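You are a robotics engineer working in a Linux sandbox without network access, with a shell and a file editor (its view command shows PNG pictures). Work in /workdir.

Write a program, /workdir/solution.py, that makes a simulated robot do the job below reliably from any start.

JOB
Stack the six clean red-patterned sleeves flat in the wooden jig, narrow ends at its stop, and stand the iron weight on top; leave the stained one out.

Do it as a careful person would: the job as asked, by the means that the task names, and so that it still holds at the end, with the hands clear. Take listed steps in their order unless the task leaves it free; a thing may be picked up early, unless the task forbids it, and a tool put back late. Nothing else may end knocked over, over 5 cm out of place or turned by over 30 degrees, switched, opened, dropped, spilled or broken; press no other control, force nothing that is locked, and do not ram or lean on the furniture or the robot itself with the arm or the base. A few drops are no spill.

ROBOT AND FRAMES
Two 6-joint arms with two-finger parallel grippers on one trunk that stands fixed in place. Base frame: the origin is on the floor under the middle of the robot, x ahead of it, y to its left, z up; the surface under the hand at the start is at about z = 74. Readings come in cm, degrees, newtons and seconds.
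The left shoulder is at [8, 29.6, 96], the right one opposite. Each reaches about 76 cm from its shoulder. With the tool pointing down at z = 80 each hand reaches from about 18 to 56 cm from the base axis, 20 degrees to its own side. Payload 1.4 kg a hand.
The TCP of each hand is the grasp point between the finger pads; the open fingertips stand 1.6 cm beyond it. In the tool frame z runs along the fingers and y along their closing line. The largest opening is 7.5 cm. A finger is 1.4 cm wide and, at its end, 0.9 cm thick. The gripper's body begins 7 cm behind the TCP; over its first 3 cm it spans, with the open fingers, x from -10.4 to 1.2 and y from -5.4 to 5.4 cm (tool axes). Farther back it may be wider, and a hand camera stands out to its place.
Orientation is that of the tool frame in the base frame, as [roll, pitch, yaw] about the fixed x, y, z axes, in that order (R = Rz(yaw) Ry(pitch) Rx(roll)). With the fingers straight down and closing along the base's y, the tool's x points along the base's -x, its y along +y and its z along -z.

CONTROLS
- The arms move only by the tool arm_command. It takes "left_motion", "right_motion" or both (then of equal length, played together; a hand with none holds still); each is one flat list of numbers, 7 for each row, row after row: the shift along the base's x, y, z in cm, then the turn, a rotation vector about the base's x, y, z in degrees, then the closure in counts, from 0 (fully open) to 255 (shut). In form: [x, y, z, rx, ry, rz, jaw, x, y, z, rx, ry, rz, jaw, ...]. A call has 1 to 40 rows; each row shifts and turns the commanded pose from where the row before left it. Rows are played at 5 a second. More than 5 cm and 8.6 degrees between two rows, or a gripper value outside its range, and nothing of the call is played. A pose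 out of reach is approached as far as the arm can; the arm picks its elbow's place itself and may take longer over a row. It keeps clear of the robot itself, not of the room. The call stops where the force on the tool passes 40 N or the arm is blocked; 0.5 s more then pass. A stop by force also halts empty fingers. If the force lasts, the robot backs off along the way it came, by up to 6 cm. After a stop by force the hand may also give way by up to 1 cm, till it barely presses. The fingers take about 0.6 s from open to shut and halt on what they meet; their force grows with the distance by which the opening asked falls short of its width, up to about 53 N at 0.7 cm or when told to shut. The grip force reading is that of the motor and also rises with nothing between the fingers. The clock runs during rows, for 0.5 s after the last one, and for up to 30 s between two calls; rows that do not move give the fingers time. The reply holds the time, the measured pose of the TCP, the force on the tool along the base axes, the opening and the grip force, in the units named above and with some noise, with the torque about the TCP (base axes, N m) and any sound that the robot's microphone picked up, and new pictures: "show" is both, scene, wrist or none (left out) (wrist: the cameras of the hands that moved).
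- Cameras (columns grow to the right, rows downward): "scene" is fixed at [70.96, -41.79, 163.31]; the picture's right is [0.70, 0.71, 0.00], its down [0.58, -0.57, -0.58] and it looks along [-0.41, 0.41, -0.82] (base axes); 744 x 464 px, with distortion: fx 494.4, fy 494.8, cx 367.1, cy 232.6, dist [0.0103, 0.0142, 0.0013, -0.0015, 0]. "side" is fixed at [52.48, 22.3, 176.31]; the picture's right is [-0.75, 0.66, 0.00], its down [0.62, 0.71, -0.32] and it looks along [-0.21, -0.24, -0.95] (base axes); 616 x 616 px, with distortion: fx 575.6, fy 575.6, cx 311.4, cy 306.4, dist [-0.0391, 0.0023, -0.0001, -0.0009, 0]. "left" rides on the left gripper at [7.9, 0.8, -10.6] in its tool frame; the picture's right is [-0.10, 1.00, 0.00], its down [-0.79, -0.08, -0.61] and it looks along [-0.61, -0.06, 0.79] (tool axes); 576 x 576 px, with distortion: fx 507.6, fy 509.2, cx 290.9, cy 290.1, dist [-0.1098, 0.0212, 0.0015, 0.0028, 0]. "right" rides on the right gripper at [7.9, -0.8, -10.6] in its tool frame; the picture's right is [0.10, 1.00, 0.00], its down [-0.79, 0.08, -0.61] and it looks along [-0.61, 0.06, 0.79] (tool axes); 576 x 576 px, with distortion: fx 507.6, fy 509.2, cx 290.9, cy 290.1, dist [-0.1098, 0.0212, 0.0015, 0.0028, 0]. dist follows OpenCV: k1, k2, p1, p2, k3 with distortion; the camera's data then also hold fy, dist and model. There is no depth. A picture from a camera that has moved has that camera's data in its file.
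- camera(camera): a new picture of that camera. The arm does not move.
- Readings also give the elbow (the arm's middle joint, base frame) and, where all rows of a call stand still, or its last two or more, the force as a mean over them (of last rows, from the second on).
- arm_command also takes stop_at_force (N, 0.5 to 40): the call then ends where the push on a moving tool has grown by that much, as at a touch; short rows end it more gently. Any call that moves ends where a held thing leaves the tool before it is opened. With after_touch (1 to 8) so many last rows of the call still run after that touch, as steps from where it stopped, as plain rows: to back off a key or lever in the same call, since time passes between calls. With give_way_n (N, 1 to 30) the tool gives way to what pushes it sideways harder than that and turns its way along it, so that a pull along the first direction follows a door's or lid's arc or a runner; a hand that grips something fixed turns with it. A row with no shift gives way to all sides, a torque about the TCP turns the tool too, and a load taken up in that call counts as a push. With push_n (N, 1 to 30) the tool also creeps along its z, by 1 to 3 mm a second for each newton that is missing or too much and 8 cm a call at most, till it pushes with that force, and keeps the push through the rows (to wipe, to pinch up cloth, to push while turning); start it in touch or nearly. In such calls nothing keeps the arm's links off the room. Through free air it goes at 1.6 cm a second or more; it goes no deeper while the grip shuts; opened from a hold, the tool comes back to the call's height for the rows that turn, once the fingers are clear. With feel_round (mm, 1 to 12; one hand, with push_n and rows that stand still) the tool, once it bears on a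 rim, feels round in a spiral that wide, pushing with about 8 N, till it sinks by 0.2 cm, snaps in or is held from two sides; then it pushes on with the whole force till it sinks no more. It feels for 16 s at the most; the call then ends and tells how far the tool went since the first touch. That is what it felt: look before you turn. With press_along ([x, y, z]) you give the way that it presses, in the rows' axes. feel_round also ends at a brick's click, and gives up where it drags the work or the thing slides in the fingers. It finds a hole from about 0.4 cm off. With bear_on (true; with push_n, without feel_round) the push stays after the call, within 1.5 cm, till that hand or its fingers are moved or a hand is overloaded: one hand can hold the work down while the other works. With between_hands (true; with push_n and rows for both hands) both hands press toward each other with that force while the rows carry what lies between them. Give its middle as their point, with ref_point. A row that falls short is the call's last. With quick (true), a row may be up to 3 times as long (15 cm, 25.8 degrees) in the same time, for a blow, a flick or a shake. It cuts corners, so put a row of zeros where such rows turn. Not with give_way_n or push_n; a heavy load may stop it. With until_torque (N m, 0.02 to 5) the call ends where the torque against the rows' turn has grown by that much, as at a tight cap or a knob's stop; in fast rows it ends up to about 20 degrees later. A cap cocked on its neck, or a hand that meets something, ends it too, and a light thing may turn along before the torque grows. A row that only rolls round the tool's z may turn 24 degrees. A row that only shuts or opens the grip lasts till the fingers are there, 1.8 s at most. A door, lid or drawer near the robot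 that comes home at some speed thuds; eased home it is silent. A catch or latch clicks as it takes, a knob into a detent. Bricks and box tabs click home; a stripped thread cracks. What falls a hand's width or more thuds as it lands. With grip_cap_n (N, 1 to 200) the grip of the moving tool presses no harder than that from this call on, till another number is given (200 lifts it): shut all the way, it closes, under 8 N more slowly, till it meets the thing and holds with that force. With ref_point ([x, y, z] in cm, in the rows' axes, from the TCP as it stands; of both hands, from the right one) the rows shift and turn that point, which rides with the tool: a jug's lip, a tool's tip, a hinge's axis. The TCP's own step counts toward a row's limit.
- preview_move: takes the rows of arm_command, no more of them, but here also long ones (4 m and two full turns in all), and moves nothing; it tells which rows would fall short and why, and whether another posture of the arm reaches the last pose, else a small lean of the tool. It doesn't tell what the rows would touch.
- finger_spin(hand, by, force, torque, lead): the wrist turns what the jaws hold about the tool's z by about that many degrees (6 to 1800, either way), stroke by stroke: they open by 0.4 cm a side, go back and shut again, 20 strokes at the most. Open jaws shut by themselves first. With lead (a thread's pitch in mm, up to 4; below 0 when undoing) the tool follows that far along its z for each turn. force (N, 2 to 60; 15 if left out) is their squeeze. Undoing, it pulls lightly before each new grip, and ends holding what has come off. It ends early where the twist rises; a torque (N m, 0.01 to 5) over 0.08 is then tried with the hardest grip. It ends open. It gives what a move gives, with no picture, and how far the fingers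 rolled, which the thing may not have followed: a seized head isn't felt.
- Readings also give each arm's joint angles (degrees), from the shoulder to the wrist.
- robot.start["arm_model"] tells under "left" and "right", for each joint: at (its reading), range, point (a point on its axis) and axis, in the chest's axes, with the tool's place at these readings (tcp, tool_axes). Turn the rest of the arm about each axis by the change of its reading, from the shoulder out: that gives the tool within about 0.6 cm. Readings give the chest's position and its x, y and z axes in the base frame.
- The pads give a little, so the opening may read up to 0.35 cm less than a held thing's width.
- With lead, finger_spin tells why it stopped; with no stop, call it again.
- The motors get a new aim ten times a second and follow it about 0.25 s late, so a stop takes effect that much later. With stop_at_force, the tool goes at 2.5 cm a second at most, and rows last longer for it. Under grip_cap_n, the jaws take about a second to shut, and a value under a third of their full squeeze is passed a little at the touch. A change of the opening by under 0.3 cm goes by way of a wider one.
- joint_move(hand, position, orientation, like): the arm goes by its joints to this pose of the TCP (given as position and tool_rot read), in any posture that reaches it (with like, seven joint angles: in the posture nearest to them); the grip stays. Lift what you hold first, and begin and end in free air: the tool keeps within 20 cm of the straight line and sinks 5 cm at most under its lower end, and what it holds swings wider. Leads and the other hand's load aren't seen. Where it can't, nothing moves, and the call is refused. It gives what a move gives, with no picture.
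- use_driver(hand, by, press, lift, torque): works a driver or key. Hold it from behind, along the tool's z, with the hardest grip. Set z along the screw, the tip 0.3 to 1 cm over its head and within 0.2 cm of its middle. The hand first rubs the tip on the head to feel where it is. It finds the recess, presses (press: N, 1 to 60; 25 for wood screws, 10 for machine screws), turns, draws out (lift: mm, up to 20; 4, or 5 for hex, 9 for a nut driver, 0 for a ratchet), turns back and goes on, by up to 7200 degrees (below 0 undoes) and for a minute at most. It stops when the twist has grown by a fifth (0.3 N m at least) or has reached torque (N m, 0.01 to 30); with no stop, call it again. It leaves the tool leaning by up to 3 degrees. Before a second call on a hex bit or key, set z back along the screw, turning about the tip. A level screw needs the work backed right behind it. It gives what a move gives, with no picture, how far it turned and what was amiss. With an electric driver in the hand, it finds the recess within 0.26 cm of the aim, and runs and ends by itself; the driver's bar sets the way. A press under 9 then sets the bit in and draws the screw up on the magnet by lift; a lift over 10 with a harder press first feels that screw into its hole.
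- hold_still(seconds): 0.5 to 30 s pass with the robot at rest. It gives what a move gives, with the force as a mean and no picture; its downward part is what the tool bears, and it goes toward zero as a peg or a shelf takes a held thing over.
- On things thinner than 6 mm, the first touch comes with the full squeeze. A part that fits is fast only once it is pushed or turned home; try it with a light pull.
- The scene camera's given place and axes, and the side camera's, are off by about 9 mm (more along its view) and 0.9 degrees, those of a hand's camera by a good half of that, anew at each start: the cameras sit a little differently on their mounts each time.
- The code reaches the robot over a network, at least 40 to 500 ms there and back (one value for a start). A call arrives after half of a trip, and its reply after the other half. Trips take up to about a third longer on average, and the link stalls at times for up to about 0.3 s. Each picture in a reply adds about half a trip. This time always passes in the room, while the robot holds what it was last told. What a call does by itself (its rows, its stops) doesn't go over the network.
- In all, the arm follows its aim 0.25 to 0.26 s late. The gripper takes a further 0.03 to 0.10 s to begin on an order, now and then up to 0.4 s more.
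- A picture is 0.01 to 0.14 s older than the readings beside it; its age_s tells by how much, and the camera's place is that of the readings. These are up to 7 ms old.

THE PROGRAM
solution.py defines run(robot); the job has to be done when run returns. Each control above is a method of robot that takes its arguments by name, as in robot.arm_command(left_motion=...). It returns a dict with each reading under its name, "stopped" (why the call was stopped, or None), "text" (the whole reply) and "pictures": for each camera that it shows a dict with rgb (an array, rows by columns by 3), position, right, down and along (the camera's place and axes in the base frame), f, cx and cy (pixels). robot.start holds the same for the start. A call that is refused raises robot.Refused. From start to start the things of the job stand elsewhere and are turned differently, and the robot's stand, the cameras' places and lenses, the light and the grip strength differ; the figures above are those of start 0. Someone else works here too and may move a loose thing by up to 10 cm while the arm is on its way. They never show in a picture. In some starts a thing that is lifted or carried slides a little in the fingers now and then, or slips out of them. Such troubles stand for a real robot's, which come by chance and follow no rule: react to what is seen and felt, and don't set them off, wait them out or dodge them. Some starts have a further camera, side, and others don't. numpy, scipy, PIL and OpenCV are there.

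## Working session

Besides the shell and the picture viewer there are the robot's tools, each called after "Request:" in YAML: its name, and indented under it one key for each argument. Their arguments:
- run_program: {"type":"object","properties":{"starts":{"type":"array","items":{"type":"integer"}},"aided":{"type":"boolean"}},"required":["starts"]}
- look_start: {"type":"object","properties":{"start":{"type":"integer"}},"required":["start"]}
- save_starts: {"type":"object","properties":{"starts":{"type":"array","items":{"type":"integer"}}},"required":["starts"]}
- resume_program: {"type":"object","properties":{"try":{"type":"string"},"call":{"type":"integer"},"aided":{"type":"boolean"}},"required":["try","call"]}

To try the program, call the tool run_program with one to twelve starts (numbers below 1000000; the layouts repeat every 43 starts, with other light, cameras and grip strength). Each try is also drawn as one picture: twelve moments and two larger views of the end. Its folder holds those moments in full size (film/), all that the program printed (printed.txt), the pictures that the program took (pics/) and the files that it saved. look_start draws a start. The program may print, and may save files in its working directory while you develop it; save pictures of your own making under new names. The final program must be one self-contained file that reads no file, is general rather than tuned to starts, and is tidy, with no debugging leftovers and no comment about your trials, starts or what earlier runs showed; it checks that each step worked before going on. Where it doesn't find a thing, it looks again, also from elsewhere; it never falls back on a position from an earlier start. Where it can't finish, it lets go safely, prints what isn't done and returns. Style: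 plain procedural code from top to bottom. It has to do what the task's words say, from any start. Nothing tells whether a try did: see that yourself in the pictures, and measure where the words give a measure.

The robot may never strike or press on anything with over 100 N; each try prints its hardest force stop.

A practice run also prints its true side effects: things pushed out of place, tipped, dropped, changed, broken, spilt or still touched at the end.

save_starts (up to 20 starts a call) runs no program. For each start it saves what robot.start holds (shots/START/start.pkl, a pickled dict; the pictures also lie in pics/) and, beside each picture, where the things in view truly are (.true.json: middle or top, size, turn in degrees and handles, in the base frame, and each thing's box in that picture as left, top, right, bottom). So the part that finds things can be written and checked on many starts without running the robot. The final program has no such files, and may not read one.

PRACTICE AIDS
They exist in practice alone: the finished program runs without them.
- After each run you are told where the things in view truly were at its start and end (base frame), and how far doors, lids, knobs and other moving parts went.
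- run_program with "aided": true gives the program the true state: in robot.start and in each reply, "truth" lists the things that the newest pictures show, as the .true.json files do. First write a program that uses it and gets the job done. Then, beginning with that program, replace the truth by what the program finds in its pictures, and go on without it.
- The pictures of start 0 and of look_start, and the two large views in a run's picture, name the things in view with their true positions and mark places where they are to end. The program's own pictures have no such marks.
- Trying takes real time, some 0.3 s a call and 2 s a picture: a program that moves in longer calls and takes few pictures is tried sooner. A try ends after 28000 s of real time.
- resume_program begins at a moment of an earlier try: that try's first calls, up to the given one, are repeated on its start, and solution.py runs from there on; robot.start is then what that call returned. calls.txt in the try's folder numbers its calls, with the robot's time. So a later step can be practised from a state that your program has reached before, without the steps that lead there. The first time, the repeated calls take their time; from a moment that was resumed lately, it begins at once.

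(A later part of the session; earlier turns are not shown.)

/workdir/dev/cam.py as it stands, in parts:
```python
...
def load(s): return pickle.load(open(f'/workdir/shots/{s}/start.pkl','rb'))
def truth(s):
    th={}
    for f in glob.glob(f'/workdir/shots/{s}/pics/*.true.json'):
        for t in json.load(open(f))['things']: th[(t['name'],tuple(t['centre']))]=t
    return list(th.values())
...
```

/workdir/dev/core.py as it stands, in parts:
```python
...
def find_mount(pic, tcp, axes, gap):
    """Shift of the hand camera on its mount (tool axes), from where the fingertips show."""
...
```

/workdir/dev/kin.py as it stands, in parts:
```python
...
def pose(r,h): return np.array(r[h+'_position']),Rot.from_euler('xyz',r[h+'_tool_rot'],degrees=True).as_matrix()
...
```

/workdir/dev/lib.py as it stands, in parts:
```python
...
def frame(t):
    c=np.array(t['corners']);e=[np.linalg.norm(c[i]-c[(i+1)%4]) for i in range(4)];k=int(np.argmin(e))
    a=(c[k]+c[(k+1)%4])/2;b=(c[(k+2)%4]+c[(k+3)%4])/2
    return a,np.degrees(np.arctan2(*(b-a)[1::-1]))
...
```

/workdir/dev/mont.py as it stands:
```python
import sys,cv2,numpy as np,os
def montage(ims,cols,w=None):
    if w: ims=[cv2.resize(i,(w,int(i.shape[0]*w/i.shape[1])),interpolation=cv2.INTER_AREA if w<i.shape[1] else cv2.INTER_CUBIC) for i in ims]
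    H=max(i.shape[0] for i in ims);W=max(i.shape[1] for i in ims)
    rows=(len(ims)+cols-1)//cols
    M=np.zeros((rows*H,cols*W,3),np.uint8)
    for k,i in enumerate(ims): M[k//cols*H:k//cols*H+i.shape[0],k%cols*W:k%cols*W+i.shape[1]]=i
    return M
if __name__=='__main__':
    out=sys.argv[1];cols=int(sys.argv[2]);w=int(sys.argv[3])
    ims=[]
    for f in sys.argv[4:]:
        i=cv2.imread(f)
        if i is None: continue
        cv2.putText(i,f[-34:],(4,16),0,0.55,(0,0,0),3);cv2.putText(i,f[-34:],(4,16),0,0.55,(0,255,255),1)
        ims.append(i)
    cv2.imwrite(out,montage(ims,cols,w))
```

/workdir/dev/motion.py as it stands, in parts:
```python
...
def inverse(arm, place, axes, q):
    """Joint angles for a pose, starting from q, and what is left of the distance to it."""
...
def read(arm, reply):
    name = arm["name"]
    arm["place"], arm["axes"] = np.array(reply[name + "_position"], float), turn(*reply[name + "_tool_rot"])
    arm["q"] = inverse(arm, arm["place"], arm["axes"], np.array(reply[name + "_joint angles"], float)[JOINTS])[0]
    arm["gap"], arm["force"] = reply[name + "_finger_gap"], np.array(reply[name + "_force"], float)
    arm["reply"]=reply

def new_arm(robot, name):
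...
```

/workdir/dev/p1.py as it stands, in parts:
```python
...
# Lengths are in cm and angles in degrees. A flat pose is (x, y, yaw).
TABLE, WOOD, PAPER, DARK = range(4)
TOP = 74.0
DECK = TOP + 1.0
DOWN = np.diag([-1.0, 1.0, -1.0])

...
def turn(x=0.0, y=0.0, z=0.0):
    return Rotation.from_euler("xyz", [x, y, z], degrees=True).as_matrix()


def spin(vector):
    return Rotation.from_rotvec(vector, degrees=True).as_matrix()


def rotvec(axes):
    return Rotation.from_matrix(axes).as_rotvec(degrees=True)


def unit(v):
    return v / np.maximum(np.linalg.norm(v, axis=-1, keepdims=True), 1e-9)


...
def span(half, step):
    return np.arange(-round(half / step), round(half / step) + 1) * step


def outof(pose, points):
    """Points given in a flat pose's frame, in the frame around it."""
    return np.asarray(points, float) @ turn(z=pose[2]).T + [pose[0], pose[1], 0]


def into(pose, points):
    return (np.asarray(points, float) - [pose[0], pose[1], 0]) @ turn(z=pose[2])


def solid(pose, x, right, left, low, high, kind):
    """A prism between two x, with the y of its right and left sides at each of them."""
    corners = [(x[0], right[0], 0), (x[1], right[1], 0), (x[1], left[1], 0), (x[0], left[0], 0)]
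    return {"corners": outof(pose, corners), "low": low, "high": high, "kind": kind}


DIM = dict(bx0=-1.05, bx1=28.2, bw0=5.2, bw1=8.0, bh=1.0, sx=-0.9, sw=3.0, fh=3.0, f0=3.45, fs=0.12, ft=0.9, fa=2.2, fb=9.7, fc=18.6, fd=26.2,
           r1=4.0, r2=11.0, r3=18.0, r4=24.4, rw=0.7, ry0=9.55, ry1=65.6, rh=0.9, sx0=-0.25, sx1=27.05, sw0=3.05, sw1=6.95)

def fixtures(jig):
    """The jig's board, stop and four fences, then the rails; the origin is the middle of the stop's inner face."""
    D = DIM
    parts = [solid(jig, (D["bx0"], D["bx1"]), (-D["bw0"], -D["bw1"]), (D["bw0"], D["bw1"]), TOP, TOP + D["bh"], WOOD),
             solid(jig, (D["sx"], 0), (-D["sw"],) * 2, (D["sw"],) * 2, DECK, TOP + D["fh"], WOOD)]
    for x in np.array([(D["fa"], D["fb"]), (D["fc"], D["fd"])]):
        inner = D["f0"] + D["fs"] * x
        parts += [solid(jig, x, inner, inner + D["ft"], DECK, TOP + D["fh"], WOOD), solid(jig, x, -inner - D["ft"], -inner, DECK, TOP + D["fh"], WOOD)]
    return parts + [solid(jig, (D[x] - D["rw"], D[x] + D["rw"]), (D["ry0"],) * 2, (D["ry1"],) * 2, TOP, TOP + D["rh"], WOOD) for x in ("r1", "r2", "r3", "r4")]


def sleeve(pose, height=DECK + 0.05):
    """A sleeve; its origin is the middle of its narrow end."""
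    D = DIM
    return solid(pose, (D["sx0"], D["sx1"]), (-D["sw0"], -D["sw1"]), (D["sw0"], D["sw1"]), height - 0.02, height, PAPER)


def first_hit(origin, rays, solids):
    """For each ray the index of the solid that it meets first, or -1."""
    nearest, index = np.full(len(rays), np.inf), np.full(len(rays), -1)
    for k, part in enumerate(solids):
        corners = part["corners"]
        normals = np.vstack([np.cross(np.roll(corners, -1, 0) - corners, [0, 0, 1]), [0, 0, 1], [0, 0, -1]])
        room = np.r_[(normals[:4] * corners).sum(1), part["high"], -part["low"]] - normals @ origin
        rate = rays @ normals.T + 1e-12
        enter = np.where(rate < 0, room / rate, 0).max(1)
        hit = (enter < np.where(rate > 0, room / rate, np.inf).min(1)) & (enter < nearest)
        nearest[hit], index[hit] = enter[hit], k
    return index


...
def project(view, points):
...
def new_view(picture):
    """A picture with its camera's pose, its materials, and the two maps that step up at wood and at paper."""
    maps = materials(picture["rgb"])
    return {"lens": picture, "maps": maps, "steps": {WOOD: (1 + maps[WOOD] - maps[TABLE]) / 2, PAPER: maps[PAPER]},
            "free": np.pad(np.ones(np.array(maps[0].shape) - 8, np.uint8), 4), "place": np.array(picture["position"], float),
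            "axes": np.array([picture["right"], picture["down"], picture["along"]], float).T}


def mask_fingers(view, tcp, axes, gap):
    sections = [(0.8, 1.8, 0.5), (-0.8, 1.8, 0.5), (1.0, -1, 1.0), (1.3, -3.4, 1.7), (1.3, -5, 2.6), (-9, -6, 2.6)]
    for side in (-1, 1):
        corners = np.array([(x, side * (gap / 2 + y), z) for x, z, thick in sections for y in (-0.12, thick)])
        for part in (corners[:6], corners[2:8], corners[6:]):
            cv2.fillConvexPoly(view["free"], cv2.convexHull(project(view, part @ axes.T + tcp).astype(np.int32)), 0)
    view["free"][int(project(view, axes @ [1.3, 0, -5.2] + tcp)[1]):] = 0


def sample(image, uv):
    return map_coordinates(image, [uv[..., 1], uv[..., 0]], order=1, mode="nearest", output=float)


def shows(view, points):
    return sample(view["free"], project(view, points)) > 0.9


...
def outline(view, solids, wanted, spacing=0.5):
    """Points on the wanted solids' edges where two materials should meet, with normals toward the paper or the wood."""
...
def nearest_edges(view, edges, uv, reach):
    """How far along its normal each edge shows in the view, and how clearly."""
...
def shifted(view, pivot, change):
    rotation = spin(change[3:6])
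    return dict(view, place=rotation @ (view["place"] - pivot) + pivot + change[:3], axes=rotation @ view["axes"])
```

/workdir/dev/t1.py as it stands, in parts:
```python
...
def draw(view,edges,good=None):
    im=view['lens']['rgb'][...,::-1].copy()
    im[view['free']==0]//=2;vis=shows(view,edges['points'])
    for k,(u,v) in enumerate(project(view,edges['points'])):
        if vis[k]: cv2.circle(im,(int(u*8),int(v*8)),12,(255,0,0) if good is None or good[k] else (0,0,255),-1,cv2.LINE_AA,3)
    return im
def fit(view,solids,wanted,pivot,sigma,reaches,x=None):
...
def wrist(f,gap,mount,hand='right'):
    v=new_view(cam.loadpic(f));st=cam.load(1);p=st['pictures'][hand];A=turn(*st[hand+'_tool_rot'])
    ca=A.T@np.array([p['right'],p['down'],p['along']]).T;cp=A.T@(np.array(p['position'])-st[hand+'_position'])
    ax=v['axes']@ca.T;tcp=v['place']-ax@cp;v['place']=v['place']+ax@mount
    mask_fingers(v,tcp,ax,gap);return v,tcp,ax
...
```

View /workdir/dev/a.png

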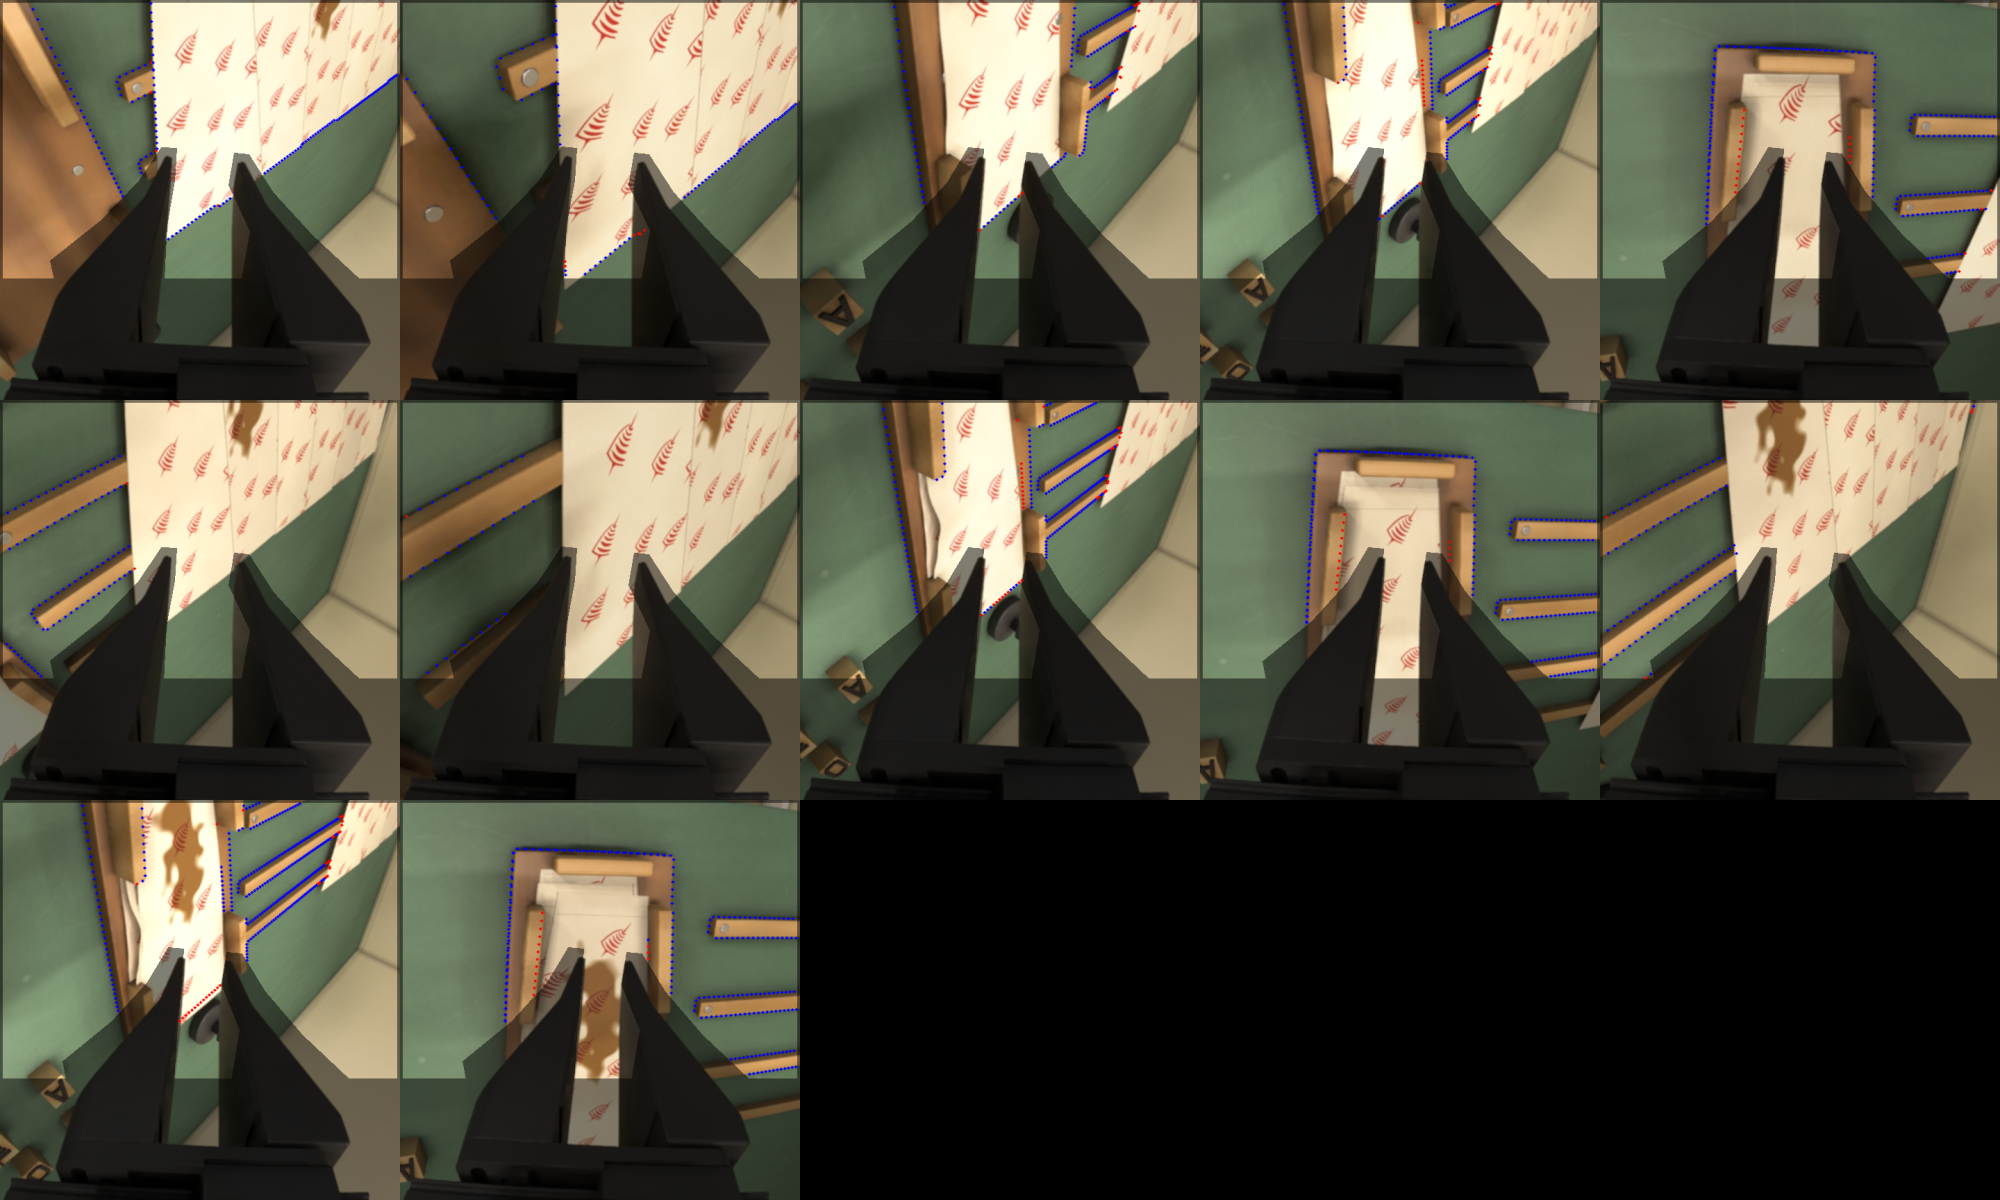

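```bash
cd /workdir/dev; python3 - <<'E'
s=open('p1.py').read()
a=s.index('DIM = dict(');b=s.index('def first_hit')
s=s[:a]+'''def fixtures(jig):
    """The jig's board, stop and four fences, then the rails; the origin is the middle of the stop's inner face."""
    parts = [solid(jig, (-1.1, 28.2), (-5.25, -8.0), (5.25, 8.0), TOP, DECK, WOOD),
             solid(jig, (-0.9, 0), (-3, -3), (3, 3), DECK, FENCE_TOP, WOOD)]
    for x in FENCES:
        inner = 3.45 + 0.12 * x
        parts += [solid(jig, x, inner, inner + 0.9, DECK, FENCE_TOP, WOOD), solid(jig, x, -inner - 0.9, -inner, DECK, FENCE_TOP, WOOD)]
    return parts + [solid(jig, (x - 0.72, x + 0.72), (9.55, 9.55), (65.6, 65.6), TOP, DECK - 0.1, WOOD) for x in RAILS]


def sleeve(pose, height=DECK):
    """A sleeve; its origin is the middle of its narrow end."""
    return solid(pose, (-0.25, 27.0), (-3.15, -6.95), (3.15, 6.95), height - 0.02, height, PAPER)


'''+s[b:]
s=s.replace("DOWN = np.diag","FENCE_TOP = DECK + 2.1\nFENCES = np.array([(2.2, 9.8), (18.6, 26.2)])\nRAILS = (4.0, 11.0, 18.0, 24.4)\nDOWN = np.diag")
a=s.index('def mask_fingers');b=s.index('def sample(')
s=s[:a]+'''def mask_fingers(view, tcp, axes, gap):
    sections = [(0.8, -0.8, 1.8, 0.5), (1.0, -2.8, -1.0, 1.0), (1.3, -5, -3.4, 1.7), (1.3, -9, -7.0, 3.4)]
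    for side, k in itertools.product((-1, 1), range(3)):
        corners = [(x, side * (gap / 2 + y), z) for front, back, z, thick in sections[k:k + 2] for x, y in ((front, -0.12), (front, thick), (back, -0.12))]
        cv2.fillConvexPoly(view["free"], cv2.convexHull(project(view, np.array(corners) @ axes.T + tcp).astype(np.int32)), 0)
    view["free"][int(project(view, axes @ [1.3, 0, -6.4] + tcp)[1]):] = 0


'''+s[b:]
open('p1.py','w').write(s)
E
cat > t3.py <<'E'
from t1 import *
import lib,motion
from core import find_mount
D='/workdir/runs/025_start1/pics/'
J=np.array([29.85,-19.5,0])
T=sorted([t for t in cam.truth(1) if 'sleeve' in t['name']],key=lambda t:t['centre'][1])
poses=[np.r_[lib.frame(t)[0][:2],lib.frame(t)[1]] for t in T]
st=cam.load(1);mount=find_mount(st['pictures']['right'],np.array(st['right_position']),turn(*st['right_tool_rot']),st['right_finger_gap'])[0]
class R: start=st
A=motion.new_arm(R,'right')
pics=[('000_right',0),('001_right',0),('002_right',0),('009_right',1),('011_right',1),('024_right',1),('026_right',1),('027_right',1),('029_right',1),('030_right',1),('054_right',2),('055_right',2),('057_right',2),('082_right',3),('083_right',3)]
ims=[]
for f,n in pics:
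    g={'000':7.5,'009':.1,'011':.1}.get(f[:3],2.6 if f[:3] in('001','002','029','030','057') else 2)
    v,tcp,ax=wrist(D+f+'.png',g,mount)
    S=fixtures(J)+[sleeve(p,75.05-.005*k) for k,p in enumerate(poses[n:])];w=list(range(len(S) if n==0 else 10))
    if n and g>1: S.append(sleeve(J+[.5,0,0],75.3))
    x=np.array([.45,.1,-.3,-1,-2,.4]);
    piv=tcp+x[:3];v2=shifted(v,tcp,x)
    y,e,good,ok=fit(v2,S,w,piv,np.array([.5,.5,.5,1.5,1.5,1.5]),(20,12,8,5,4))
    tp,ta=piv+y[:3],spin(y[3:])@spin(x[3:])@ax
    q=motion.inverse(A,tcp,ax,A['q'])[0];q=motion.inverse(A,tcp,ax,q)[0]
    print(f,tcp,'err',tp-tcp,rotvec(ta@ax.T),'dq',motion.inverse(A,tp,ta,q)[0]-q,'q',q.round(),good.sum(),shows(shifted(v2,piv,y),e['points']).sum())
    ims.append(draw(shifted(v2,piv,y),e,good))
cv2.imwrite('a.png',montage(ims[::2],4,400))
E
python3 t3.py
```

```text
000_right [ 28.17 -43.36  96.4 ] err [ 0.45 -0.   -0.36] [-2.24 -1.88  0.26] dq [ 1.06 -1.53  2.2  -3.33  1.19  0.79] q [-27.   7. 101.  73.  90. -26.] 26 26
001_right [ 38.76 -13.26  86.24] err [ 0.46  0.05 -0.02] [-1.28 -1.72 -0.07] dq [ 0.51 -0.43  0.01 -1.17  1.62  0.08] q [  8.  23. 117.  22.  51.  29.] 146 150
002_right [43.54 -9.57 79.39] err [ 0.4   0.16 -0.13] [-1.32 -1.8  -0.37] dq [ 0.64 -0.39  0.46 -1.73  1.93  0.31] q [ 12.  40. 108.   9.  52.  34.] 95 97
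009_right [44.58 -9.63 89.02] err [ 0.45  0.5  -0.33] [-1.49 -1.54 -0.24] dq [ 1.1   0.16 -0.1  -1.65  2.16  0.67] q [12. 30. 98. 29. 52. 33.] 135 144
011_right [ 44.63 -17.83  83.7 ] err [ 0.51  0.23 -0.31] [-1.57 -1.28  0.63] dq [ 0.78  0.42 -0.86 -0.61  1.53 -0.35] q [ -2.  37. 104.  25.  42.  19.] 71 90
024_right [ 44.57 -28.12  82.7 ] err [ 0.48  0.29 -0.68] [-1.87 -1.37  0.89] dq [ 1.04  0.21  0.19 -2.44  1.43  0.28] q [-16.  45.  92.  45.  40.  -4.] 112 133
026_right [ 38.07 -29.81  87.72] err [ 0.52  0.09 -1.05] [-1.29 -1.77  1.18] dq [ 0.8   0.91  0.34 -3.02  0.61 -0.46] q [-22.  31. 104.  54.  40. -12.] 163 189
027_right [ 32.94 -22.05  87.14] err [ 0.59 -0.16 -0.79] [-0.2  -2.29  0.85] dq [ 0.01  0.01  0.98 -3.03  0.61 -0.76] q [  6.  28. 101.  65.  74.   6.] 194 209
029_right [39.11 -6.1  86.77] err [ 0.51  0.46 -0.29] [-1.13 -2.52 -0.64] dq [ 1.07 -0.14  0.64 -2.97  2.47  0.68] q [ 18.  24. 118.   9.  51.  42.] 86 87
030_right [43.31 -2.91 79.12] err [ 0.44  0.29 -0.19] [-0.27 -2.39 -0.13] dq [ 0.48  0.12  0.54 -2.75  1.25 -0.08] q [ 20.  43. 108.  -2.  53.  45.] 42 42
054_right [ 38.11 -29.78  87.86] err [ 0.72  0.03 -1.14] [-0.92 -1.29  1.44] dq [ 0.82  2.03 -0.97 -1.94  0.48 -0.87] q [-22.  30. 105.  54.  40. -12.] 222 247
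055_right [ 32.72 -22.03  87.07] err [ 0.61 -0.08 -0.76] [-0.45 -2.3   0.78] dq [ 0.23 -0.03  0.89 -2.99  0.81 -0.4 ] q [  6.  28. 101.  65.  74.   6.] 237 250
057_right [39.12  0.88 86.61] err [ 0.44  0.07 -0.2 ] [-0.5  -2.49 -0.49] dq [ 0.33 -0.23  0.87 -2.44  1.78 -0.32] q [ 28.  29. 112.   4.  57.  52.] 85 91
082_right [ 38.01 -29.74  87.77] err [ 0.57  0.05 -0.95] [-1.39 -1.48  1.32] dq [ 0.84  1.1  -0.28 -2.29  0.82 -0.54] q [-22.  30. 104.  54.  40. -12.] 272 307
083_right [ 32.76 -21.95  87.1 ] err [ 0.63 -0.06 -0.75] [-0.5  -2.19  0.79] dq [ 0.26  0.12  0.7  -2.84  0.84 -0.37] q [  6.  28. 101.  64.  74.   6.] 247 255
```

View /workdir/dev/a.png

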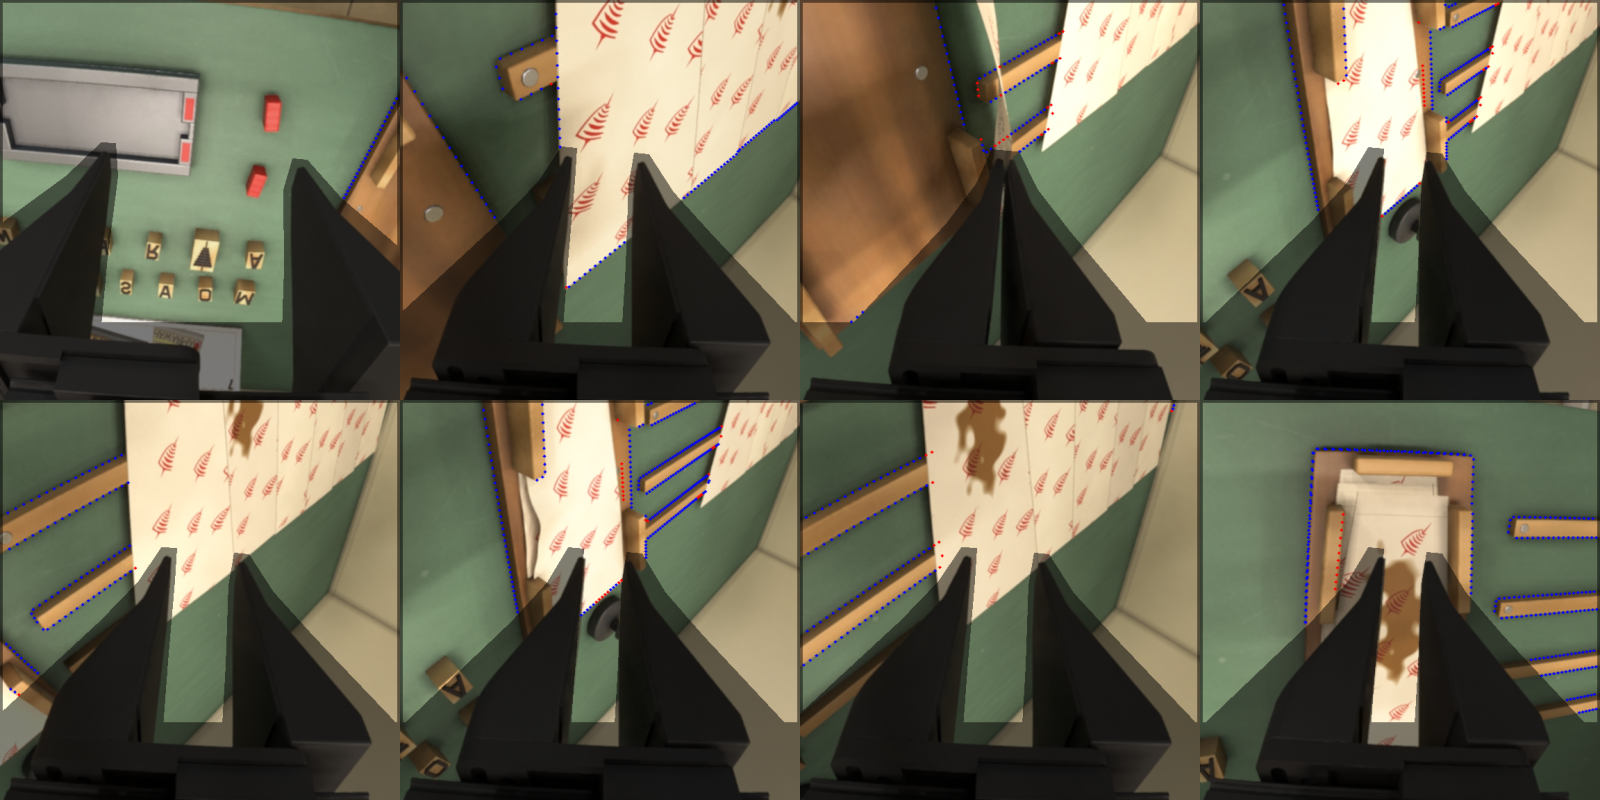

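```bash
cd /workdir; grep -E "table|slid|gap|nend" runs/026_start1/printed.txt | cut -c1-170; grep -E "table|slid| gap|nend" runs/025_start1/printed.txt | cut -c1-170 | head -30; python3 dev/mont.py dev/a.png 4 480 runs/025_start1/pics/{005,006,033,034}_right.png runs/026_start1/pics/*_right.png 2>/dev/null; ls runs/026_start1/pics/*_right.png | wc -l; python3 dev/mont.py dev/a.png 6 320 $(ls runs/026_start1/pics/*_right.png | tail -16)
```

```text
table [14.28 -5.74 -1.06] [-0.8 -2.   7.1]
 slid [15.33 -3.77  0.22] [-7.2 -3.6  4.3] [-0.05  0.22 -0.6 ]
 gap 0.14 [15.71 -2.61  1.05]
      0 red-p nend [29.75 -5.   74.75] yaw 8.4 z [74.7, 74.8, 78.0, 76.7] 78.0 w 12.0
      0 red-p nend [ 30.7  -17.85  77.05] yaw -4.4 z [76.5, 75.2, 75.3, 77.6] 77.6 w 12.0
      1 red-p nend [30.3  4.4 75. ] yaw -2.1 z [75.0, 75.0, 75.1, 75.0] 75.1 w 12.0
table [15.07 -5.56 -1.  ] [ 0.  -0.4  3.3]
 slid [15.25 -3.51  0.14] [-6.5 -2.3  2.8] [ 0.12  0.07 -0.3 ]
 gap 0.15 [15.47 -2.62  1.04]
      1 red-p nend [30.5   5.3  75.05] yaw -4.0 z [75.1, 79.4, 79.6, 75.0] 79.6 w 12.1
      0 red-p nend [ 30.8 -19.2  75.3] yaw -1.5 z [75.3, 75.6, 75.2, 75.3] 75.7 w 12.0
      1 red-p nend [ 30.4 -18.9  75.2] yaw -1.9 z [75.2, 75.6, 75.2, 75.2] 75.6 w 12.0
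      2 stain nend [29.7 11.1 75. ] yaw -0.2 z [75.0, 75.0, 75.0, 75.1] 75.1 w 12.0
table [14.84 -5.53 -1.01] [-6.2 -3.8  3.4]
 slid [15.16 -3.62  0.01] [-6.1 -3.1  3.2] [-0.07  0.53  0.2 ]
 gap 0.15 [15.38 -2.71  0.95]
      2 stain nend [29.95 11.9  76.6 ] yaw 0.3 z [76.3, 76.9, 75.7, 78.1] 78.1 w 12.0
      0 red-p nend [ 30.7 -19.2  75.3] yaw -1.5 z [75.3, 75.4, 75.3, 75.3] 75.7 w 12.0
      1 red-p nend [ 30.4 -18.9  75.2] yaw -1.9 z [75.2, 75.4, 75.2, 75.2] 75.5 w 12.0
      2 stain nend [ 30.3 -19.9  75.3] yaw 2.1 z [75.3, 75.3, 75.5, 75.3] 75.7 w 12.0
      3 red-p nend [29.8 18.1 75. ] yaw -0.6 z [75.0, 75.0, 75.0, 75.1] 75.1 w 12.0
table [14.46 -5.68 -1.05] [ 0.  -0.7  4.8]
 slid [14.89 -3.73  0.17] [-9.2 -4.   5.2] [-0.05  0.63 -0.6 ]
 gap 0.14 [15.24 -2.57  0.94]
      0 red-p nend [30.   -2.5  74.85] yaw -2.2 z [74.9, 75.0, 75.1, 74.8] 75.8 w 12.0
      0 red-p nend [30.55 -7.7  84.35] yaw -0.9 z [86.5, 84.8, 76.2, 82.2] 87.9 w 12.1
      1 red-p nend [30.35  4.3  75.  ] yaw -1.7 z [75.0, 75.0, 75.1, 75.0] 75.1 w 12.0
      0 red-p nend [ 30.8  -19.75  76.65] yaw 0.5 z [76.1, 77.2, 76.0, 75.2] 77.2 w 12.0
      0 red-p nend [ 30.75 -19.9   75.2 ] yaw 0.9 z [75.2, 75.2, 75.2, 75.2] 75.4 w 12.0
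      1 red-p nend [30.35  4.3  75.  ] yaw -1.7 z [75.0, 75.0, 75.1, 75.0] 75.1 w 12.0
table [14.69 -5.51 -1.  ] [-5.  -2.5  4.4]
 slid [15.08 -3.34  0.13] [-4.5 -2.5  3.9] [ 0.41 -0.41  0.  ]
 gap 0.14 [15.41 -2.44  1.1 ]
      1 red-p nend [30.65  5.25 75.75] yaw -3.3 z [76.2, 75.9, 75.1, 75.3] 76.2 w 12.0
      1 red-p nend [31.35 -6.75 84.  ] yaw -6.8 z [85.9, 84.0, 76.0, 82.1] 87.9 w 12.0
      2 stain nend [30.35 11.   75.  ] yaw -0.4 z [75.0, 75.0, 75.0, 75.1] 75.1 w 12.0
      0 red-p nend [ 31.15 -19.8   75.8 ] yaw -1.2 z [76.2, 76.7, 75.2, 75.4] 76.7 w 11.8
      1 red-p nend [ 30.3 -20.1  75.2] yaw 0.0 z [75.2, 75.2, 75.2, 75.2] 75.3 w 12.0
      0 red-p nend [ 30.3 -20.1  75.2] yaw 0.0 z [75.2, 75.2, 75.3, 75.2] 75.4 w 12.0
      1 red-p nend [ 31.2 -19.9  75.3] yaw -0.6 z [75.3, 75.3, 75.6, 75.2] 76.3 w 12.0
      2 stain nend [30.35 11.   75.  ] yaw -0.4 z [75.0, 75.0, 75.0, 75.1] 75.1 w 12.0
table [14.73 -5.71 -1.02] [-5.7 -3.7  4.7]
 slid [15.05 -3.39  0.12] [-6.3 -3.9  3.4] [ 0.46 -0.22 -0.1 ]
 gap 0.13 [15.27 -2.4   1.07]
      2 stain nend [30.8  12.3  75.05] yaw -3.2 z [75.1, 78.7, 78.9, 75.0] 79.3 w 11.9
      2 stain nend [31.55 -6.65 83.65] yaw -7.2 z [85.6, 83.9, 75.8, 81.7] 87.5 w 12.0
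      3 red-p nend [30.35 18.   75.  ] yaw -2.8 z [75.0, 75.0, 75.1, 75.0] 75.1 w 12.0
      0 red-p nend [ 31.2  -20.2   75.55] yaw -0.2 z [75.4, 75.7, 76.5, 75.7] 76.8 w 11.8
      1 red-p nend [ 30.3 -20.1  75.2] yaw 0.0 z [75.2, 75.2, 75.2, 75.2] 75.3 w 12.0
      2 stain nend [ 31.8 -19.4  77.9] yaw -2.2 z [77.7, 76.6, 75.6, 78.1] 78.1 w 11.9
      0 red-p nend [ 31.1 -20.2  75.4] yaw 0.0 z [75.3, 75.5, 75.8, 75.2] 76.4 w 12.0
25
```

View /workdir/dev/a.png

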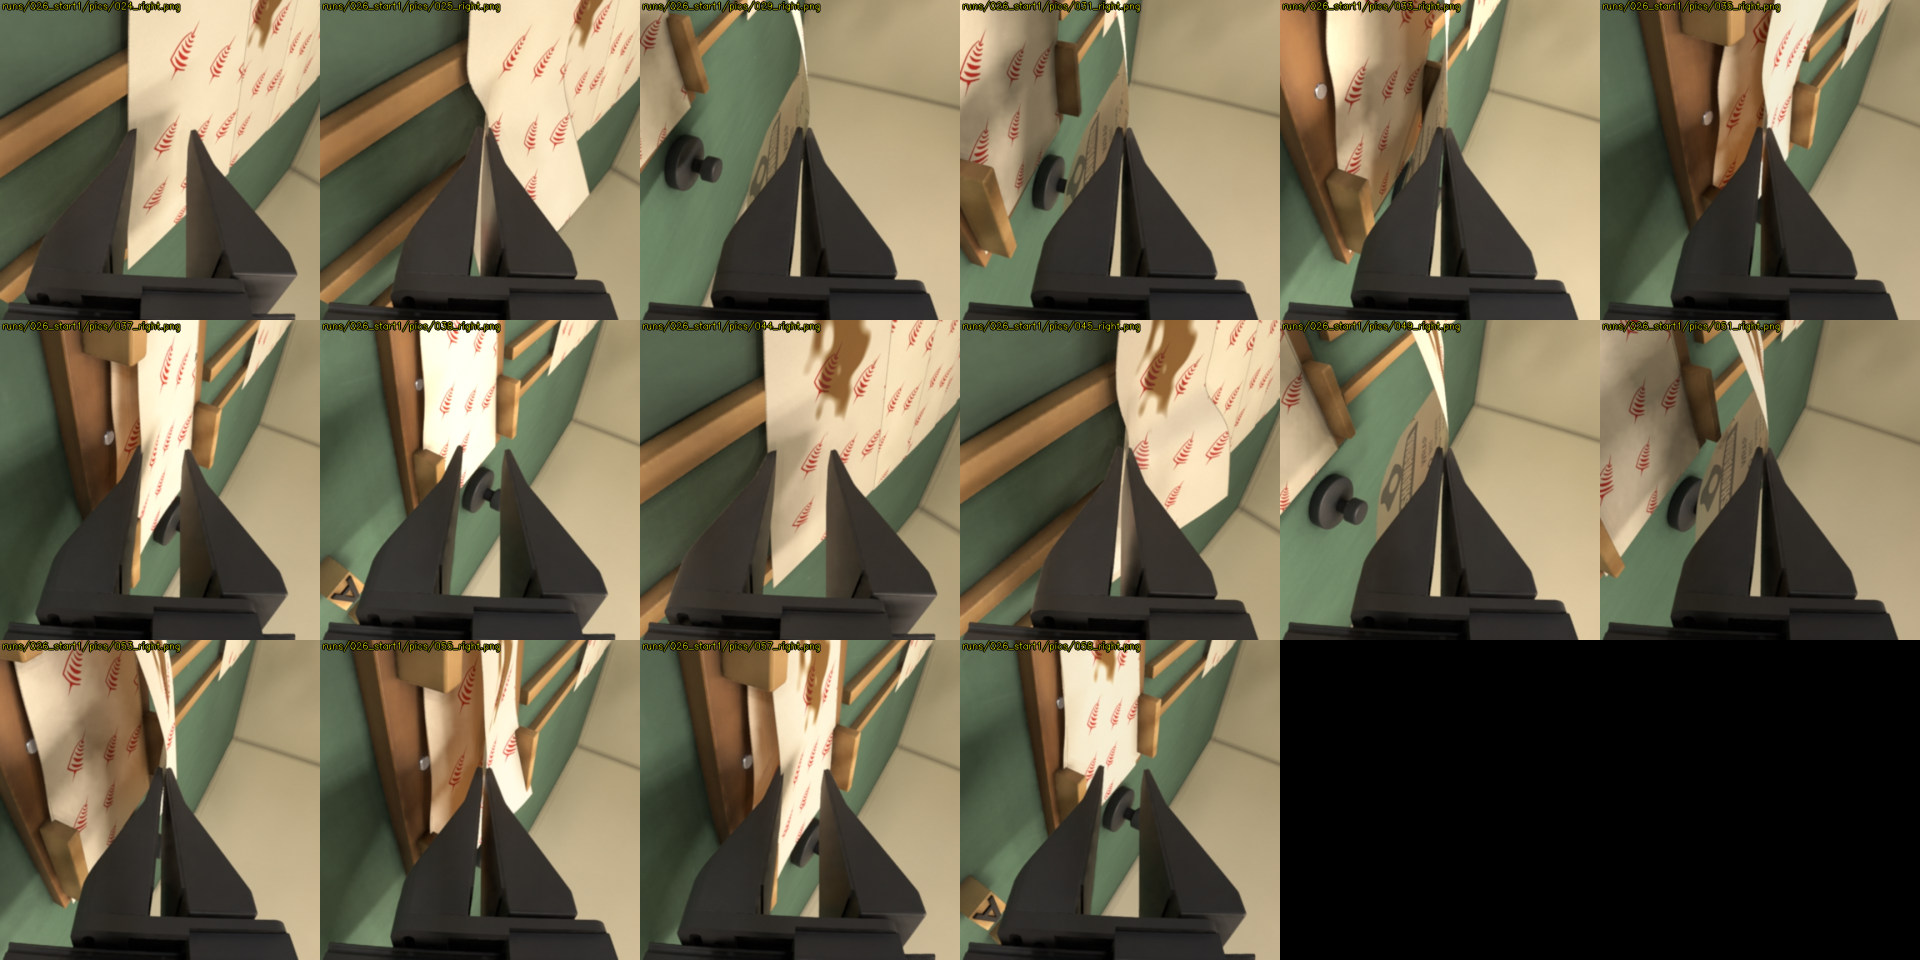

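```bash
cd /workdir/dev; python3 - <<'E'
s=open('p1.py').read()
s=s.replace('''def sleeve(pose, height=DECK):
    """A sleeve; its origin is the middle of its narrow end."""
    return solid(pose, (-0.25, 27.0), (-3.15, -6.95), (3.15, 6.95), height - 0.02, height, PAPER)''','''def sleeve(pose, height=DECK, margin=0.0):
    """A sleeve; its origin is the middle of its narrow end."""
    half = np.array([3.15, 6.95]) + margin
    return solid(pose, (-0.25 - margin, 27.0 + margin), -half, half, height - 0.02, height, PAPER)''')
s=s.replace('''def into(pose''','''def relative(frame, pose):
    """A flat pose as seen from another."""
    return np.r_[into(frame, [pose[0], pose[1], 0])[:2], pose[2] - frame[2]]


def absolute(frame, pose):
    return np.r_[outof(frame, [pose[0], pose[1], 0])[:2], pose[2] + frame[2]]


def into(pose''')
a=s.index('def relative');b=s.index('def into(');c=s.index('def solid(')
s=s[:a]+s[b:c]+s[a:b]+s[c:]
s+='''

def fit(view, pivot, doubt, reaches, solids, wanted, pose=None):
    """Fit the view's camera, and with a pose also the sleeve that lies there, to the edges in the picture.

    The camera shifts and turns about the pivot within about doubt (cm, degrees). Returns that change, the sleeve's pose,
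    the number of edge points found on the solids, and the share found of those on the solids and of those on the sleeve."""
    x, sigma = np.zeros(9), np.r_[np.repeat(doubt, 3), 1.0, 1.0, 3.0]
    start = np.zeros(3) if pose is None else pose
    extra = [] if pose is None else [len(solids)]
    for reach in reaches:
        now = shifted(view, pivot, x)
        edges = outline(now, solids + [sleeve(start + x[6:], DECK + 0.03)][:len(extra)], list(wanted) + extra)
        uv = project(now, edges["points"])
        offset, clear = nearest_edges(now, edges, uv, reach)
        own, local, weight = edges["owners"] == len(solids), into(start + x[6:], edges["points"]), 1.0 * (clear > 0.4)

        def misses(x):
            points = np.where(own[:, None], outof(start + x[6:], local), edges["points"])
            return np.r_[weight * (((project(shifted(view, pivot, x), points) - uv) * edges["normals"]).sum(1) - offset), 1.5 * x / sigma]

        x = least_squares(misses, x, loss="cauchy", f_scale=0.25 * reach + 0.5, max_nfev=10).x
    found, expected = (weight > 0) & (np.abs(misses(x)[:-9]) < 2.5), shows(now, edges["points"])
    shares = [(found & part).sum() / max((expected & part).sum(), 12) for part in (~own, own)]
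    if DEBUG: DEBUG[0](shifted(view, pivot, x), edges, found)  #D
    return x[:6], start + x[6:], (found & ~own).sum(), shares


def find_mount(picture, tcp, axes, gap):
    """Place and axes of a hand's camera in the tool frame, corrected by where the fingertips show."""
    view = new_view(picture)
    dark = -np.log(cv2.GaussianBlur(picture["rgb"].astype(np.float32), (0, 0), 0.8).max(2) + 10)
    view["steps"] = {DARK: -np.exp(-dark)}
    chain = np.array([(-0.55, 0.06, 1.36), (0.6, 0.06, 1.5), (0.6, 0.37, 1.5), (0.6, 0.68, -0.35)]) + [0, gap / 2, 0]
    along = np.concatenate([k + (np.arange(n) + 0.5) / n for k, n in enumerate((8, 5, 8))])
    side = np.repeat([-1, 1], len(along))[:, None]

    def pixels(shift, ahead=0.0):
        points = np.tile(np.transpose([np.interp(along + ahead, range(4), c) for c in chain.T]), (2, 1))
        return project(view, (points * np.where([0, 1, 0], side, 1) - shift) @ axes.T + tcp)

    uv = pixels(np.zeros(3))
    edges = {"normals": unit(pixels(np.zeros(3), 0.02) - uv)[:, ::-1] * [-1, 1] * side, "kinds": np.full(len(uv), DARK)}
    tries = np.array(list(itertools.product(span(56, 2), repeat=2)))
    for finger in np.split(np.arange(len(uv)), 2):
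        inner, outer = (sample(dark, uv[finger] + tries[:, None] + s * edges["normals"][finger]) for s in (2.5, -2.5))
        uv[finger] += tries[(np.clip(inner - outer, -0.5, 0.5).mean(1) - 0.5 * inner.std(1)).argmax()]
    shift = least_squares(lambda s: (pixels(s) - uv).ravel(), np.zeros(3)).x
    for reach in (5, 3):
        uv = pixels(shift)
        offset, _ = nearest_edges(view, edges, uv, reach)
        shift = least_squares(lambda s: ((pixels(s) - uv) * edges["normals"]).sum(1) - offset, shift, loss="soft_l1", f_scale=0.5).x
    return axes.T @ (view["place"] - tcp) + shift, axes.T @ view["axes"]
'''
s=s.replace("TABLE, WOOD, PAPER","DEBUG = []  #D\nTABLE, WOOD, PAPER",1)
open('p1.py','w').write(s)
E
cat > t4.py <<'E'
from p1 import *
import cam,core
for s in range(30):
    st=cam.load(s);o=[]
    for h in('right','left'):
        a=(st['pictures'][h],np.array(st[h+'_position']),turn(*st[h+'_tool_rot']),st[h+'_finger_gap'])
        m,q=core.find_mount(*a);p,A=find_mount(*a);n=p-a[2].T@(np.array(a[0]['position'])-a[1])
        o+=[m,round(q,2),n-m]
    print(s,*o)
E
python3 t4.py
```

```text
0 [ 0.03 -0.32 -0.72] 0.98 [ 0.  0. -0.] [ 0.42 -0.51 -0.23] 1.0 [-0. -0.  0.]
1 [-0.13 -0.18 -0.05] 0.9 [-0. -0. -0.] [ 0.13 -0.01 -0.26] 1.0 [-0.  0.  0.]
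2 [-0.38 -0.08 -0.48] 0.81 [ 0.  0. -0.] [ 0.19 -0.22 -0.2 ] 0.95 [-0. -0.  0.]
3 [-0.67  0.07 -0.47] 1.0 [ 0. -0.  0.] [ 1.   -0.1  -0.62] 0.93 [-0. -0. -0.]
4 [ 0.71 -0.32 -0.65] 0.98 [-0. -0. -0.] [ 0.62 -0.52 -0.16] 1.0 [ 0. -0. -0.]
5 [ 0.54  0.28 -0.07] 0.93 [-0.  0.  0.] [ 0.17 -0.08 -0.71] 0.86 [-0. -0.  0.]
6 [ 0.46 -0.05 -0.91] 0.98 [-0. -0.  0.] [-0.04  0.62  0.06] 1.0 [ 0. -0.  0.]
7 [ 0.4   0.14 -0.26] 0.93 [ 0. -0. -0.] [-0.92  0.22  0.52] 0.95 [ 0. -0.  0.]
8 [ 0.45  0.23 -0.81] 0.95 [ 0. -0.  0.] [ 0.76  0.04 -0.45] 0.98 [ 0. -0.  0.]
9 [-0.53 -0.23  0.29] 0.93 [ 0.    0.   -0.01] [ 0.34  0.02 -0.65] 0.86 [0. 0. 0.]
10 [ 0.51 -0.66 -0.81] 0.86 [0. 0. 0.] [-1.27 -0.07  0.41] 1.0 [ 0. -0. -0.]
11 [-0.01 -0.05  0.04] 0.95 [ 0. -0.  0.] [0.28 0.05 0.24] 0.98 [-0. -0.  0.]
12 [-0.07 -0.71  0.22] 0.95 [ 0. -0. -0.] [ 0.28 -0.04 -0.62] 0.98 [ 0. -0.  0.]
13 [ 0.27  0.12 -0.92] 0.98 [ 0.  0. -0.] [-0.04 -0.11 -0.32] 0.88 [-0. -0.  0.]
14 [-0.61  0.26  0.08] 0.95 [-0. -0.  0.] [ 0.6  -0.82 -0.99] 0.81 [-0.    0.    0.01]
15 [-0.65 -0.58  0.31] 0.95 [ 0. -0. -0.] [ 0.69  0.12 -0.73] 1.0 [-0.  0.  0.]
16 [ 0.62 -0.63 -0.97] 0.98 [ 0. -0. -0.] [-0.43  0.66  1.16] 0.98 [ 0. -0.  0.]
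17 [ 0.16 -0.14 -0.85] 0.95 [ 0.    0.   -0.01] [ 0.38  0.35 -0.02] 0.95 [-0. -0.  0.]
18 [ 0.63  0.07 -0.97] 0.95 [-0. -0.  0.] [-0.21  0.05  0.28] 0.88 [-0. -0.  0.]
19 [ 0.03  0.37 -0.01] 0.83 [ 0. -0. -0.] [ 0.07  0.14 -0.41] 1.0 [0. 0. 0.]
20 [-0.26  0.44  0.4 ] 0.95 [0. 0. 0.] [0.18 0.1  0.01] 0.74 [-0.01  0.   -0.  ]
21 [-0.86 -0.17  0.68] 0.88 [ 0. -0. -0.] [ 0.23 -0.02 -0.13] 1.0 [-0.  0.  0.]
22 [-0.04  0.48  0.79] 0.5 [-0.01 -0.    0.01] [ 0.08 -0.   -0.05] 1.0 [0. 0. 0.]
23 [ 0.24 -0.71 -0.45] 0.83 [ 0.    0.   -0.03] [-0.32 -0.55  0.52] 0.95 [-0. -0.  0.]
24 [ 0.4   0.23 -0.37] 0.95 [-0. -0. -0.] [-0.14 -0.69  1.02] 0.98 [ 0. -0.  0.]
25 [ 0.21 -0.03 -0.09] 0.79 [ 0.    0.   -0.02] [-0.04  0.37  0.6 ] 0.95 [-0. -0.  0.]
26 [ 0.45  0.06 -0.13] 1.0 [ 0.  0. -0.] [ 0.29 -0.66 -0.26] 1.0 [ 0. -0.  0.]
27 [-0.16  0.29  0.39] 0.98 [ 0. -0. -0.] [-0.01 -0.22 -0.67] 0.95 [-0.   -0.    0.01]
28 [-0.08 -0.1   0.04] 0.98 [0. 0. 0.] [ 0.02 -0.74  0.07] 1.0 [-0. -0.  0.]
29 [ 0.61  0.39 -0.27] 0.9 [ 0. -0. -0.] [-0.84  0.13  0.86] 0.98 [ 0. -0.  0.]
```

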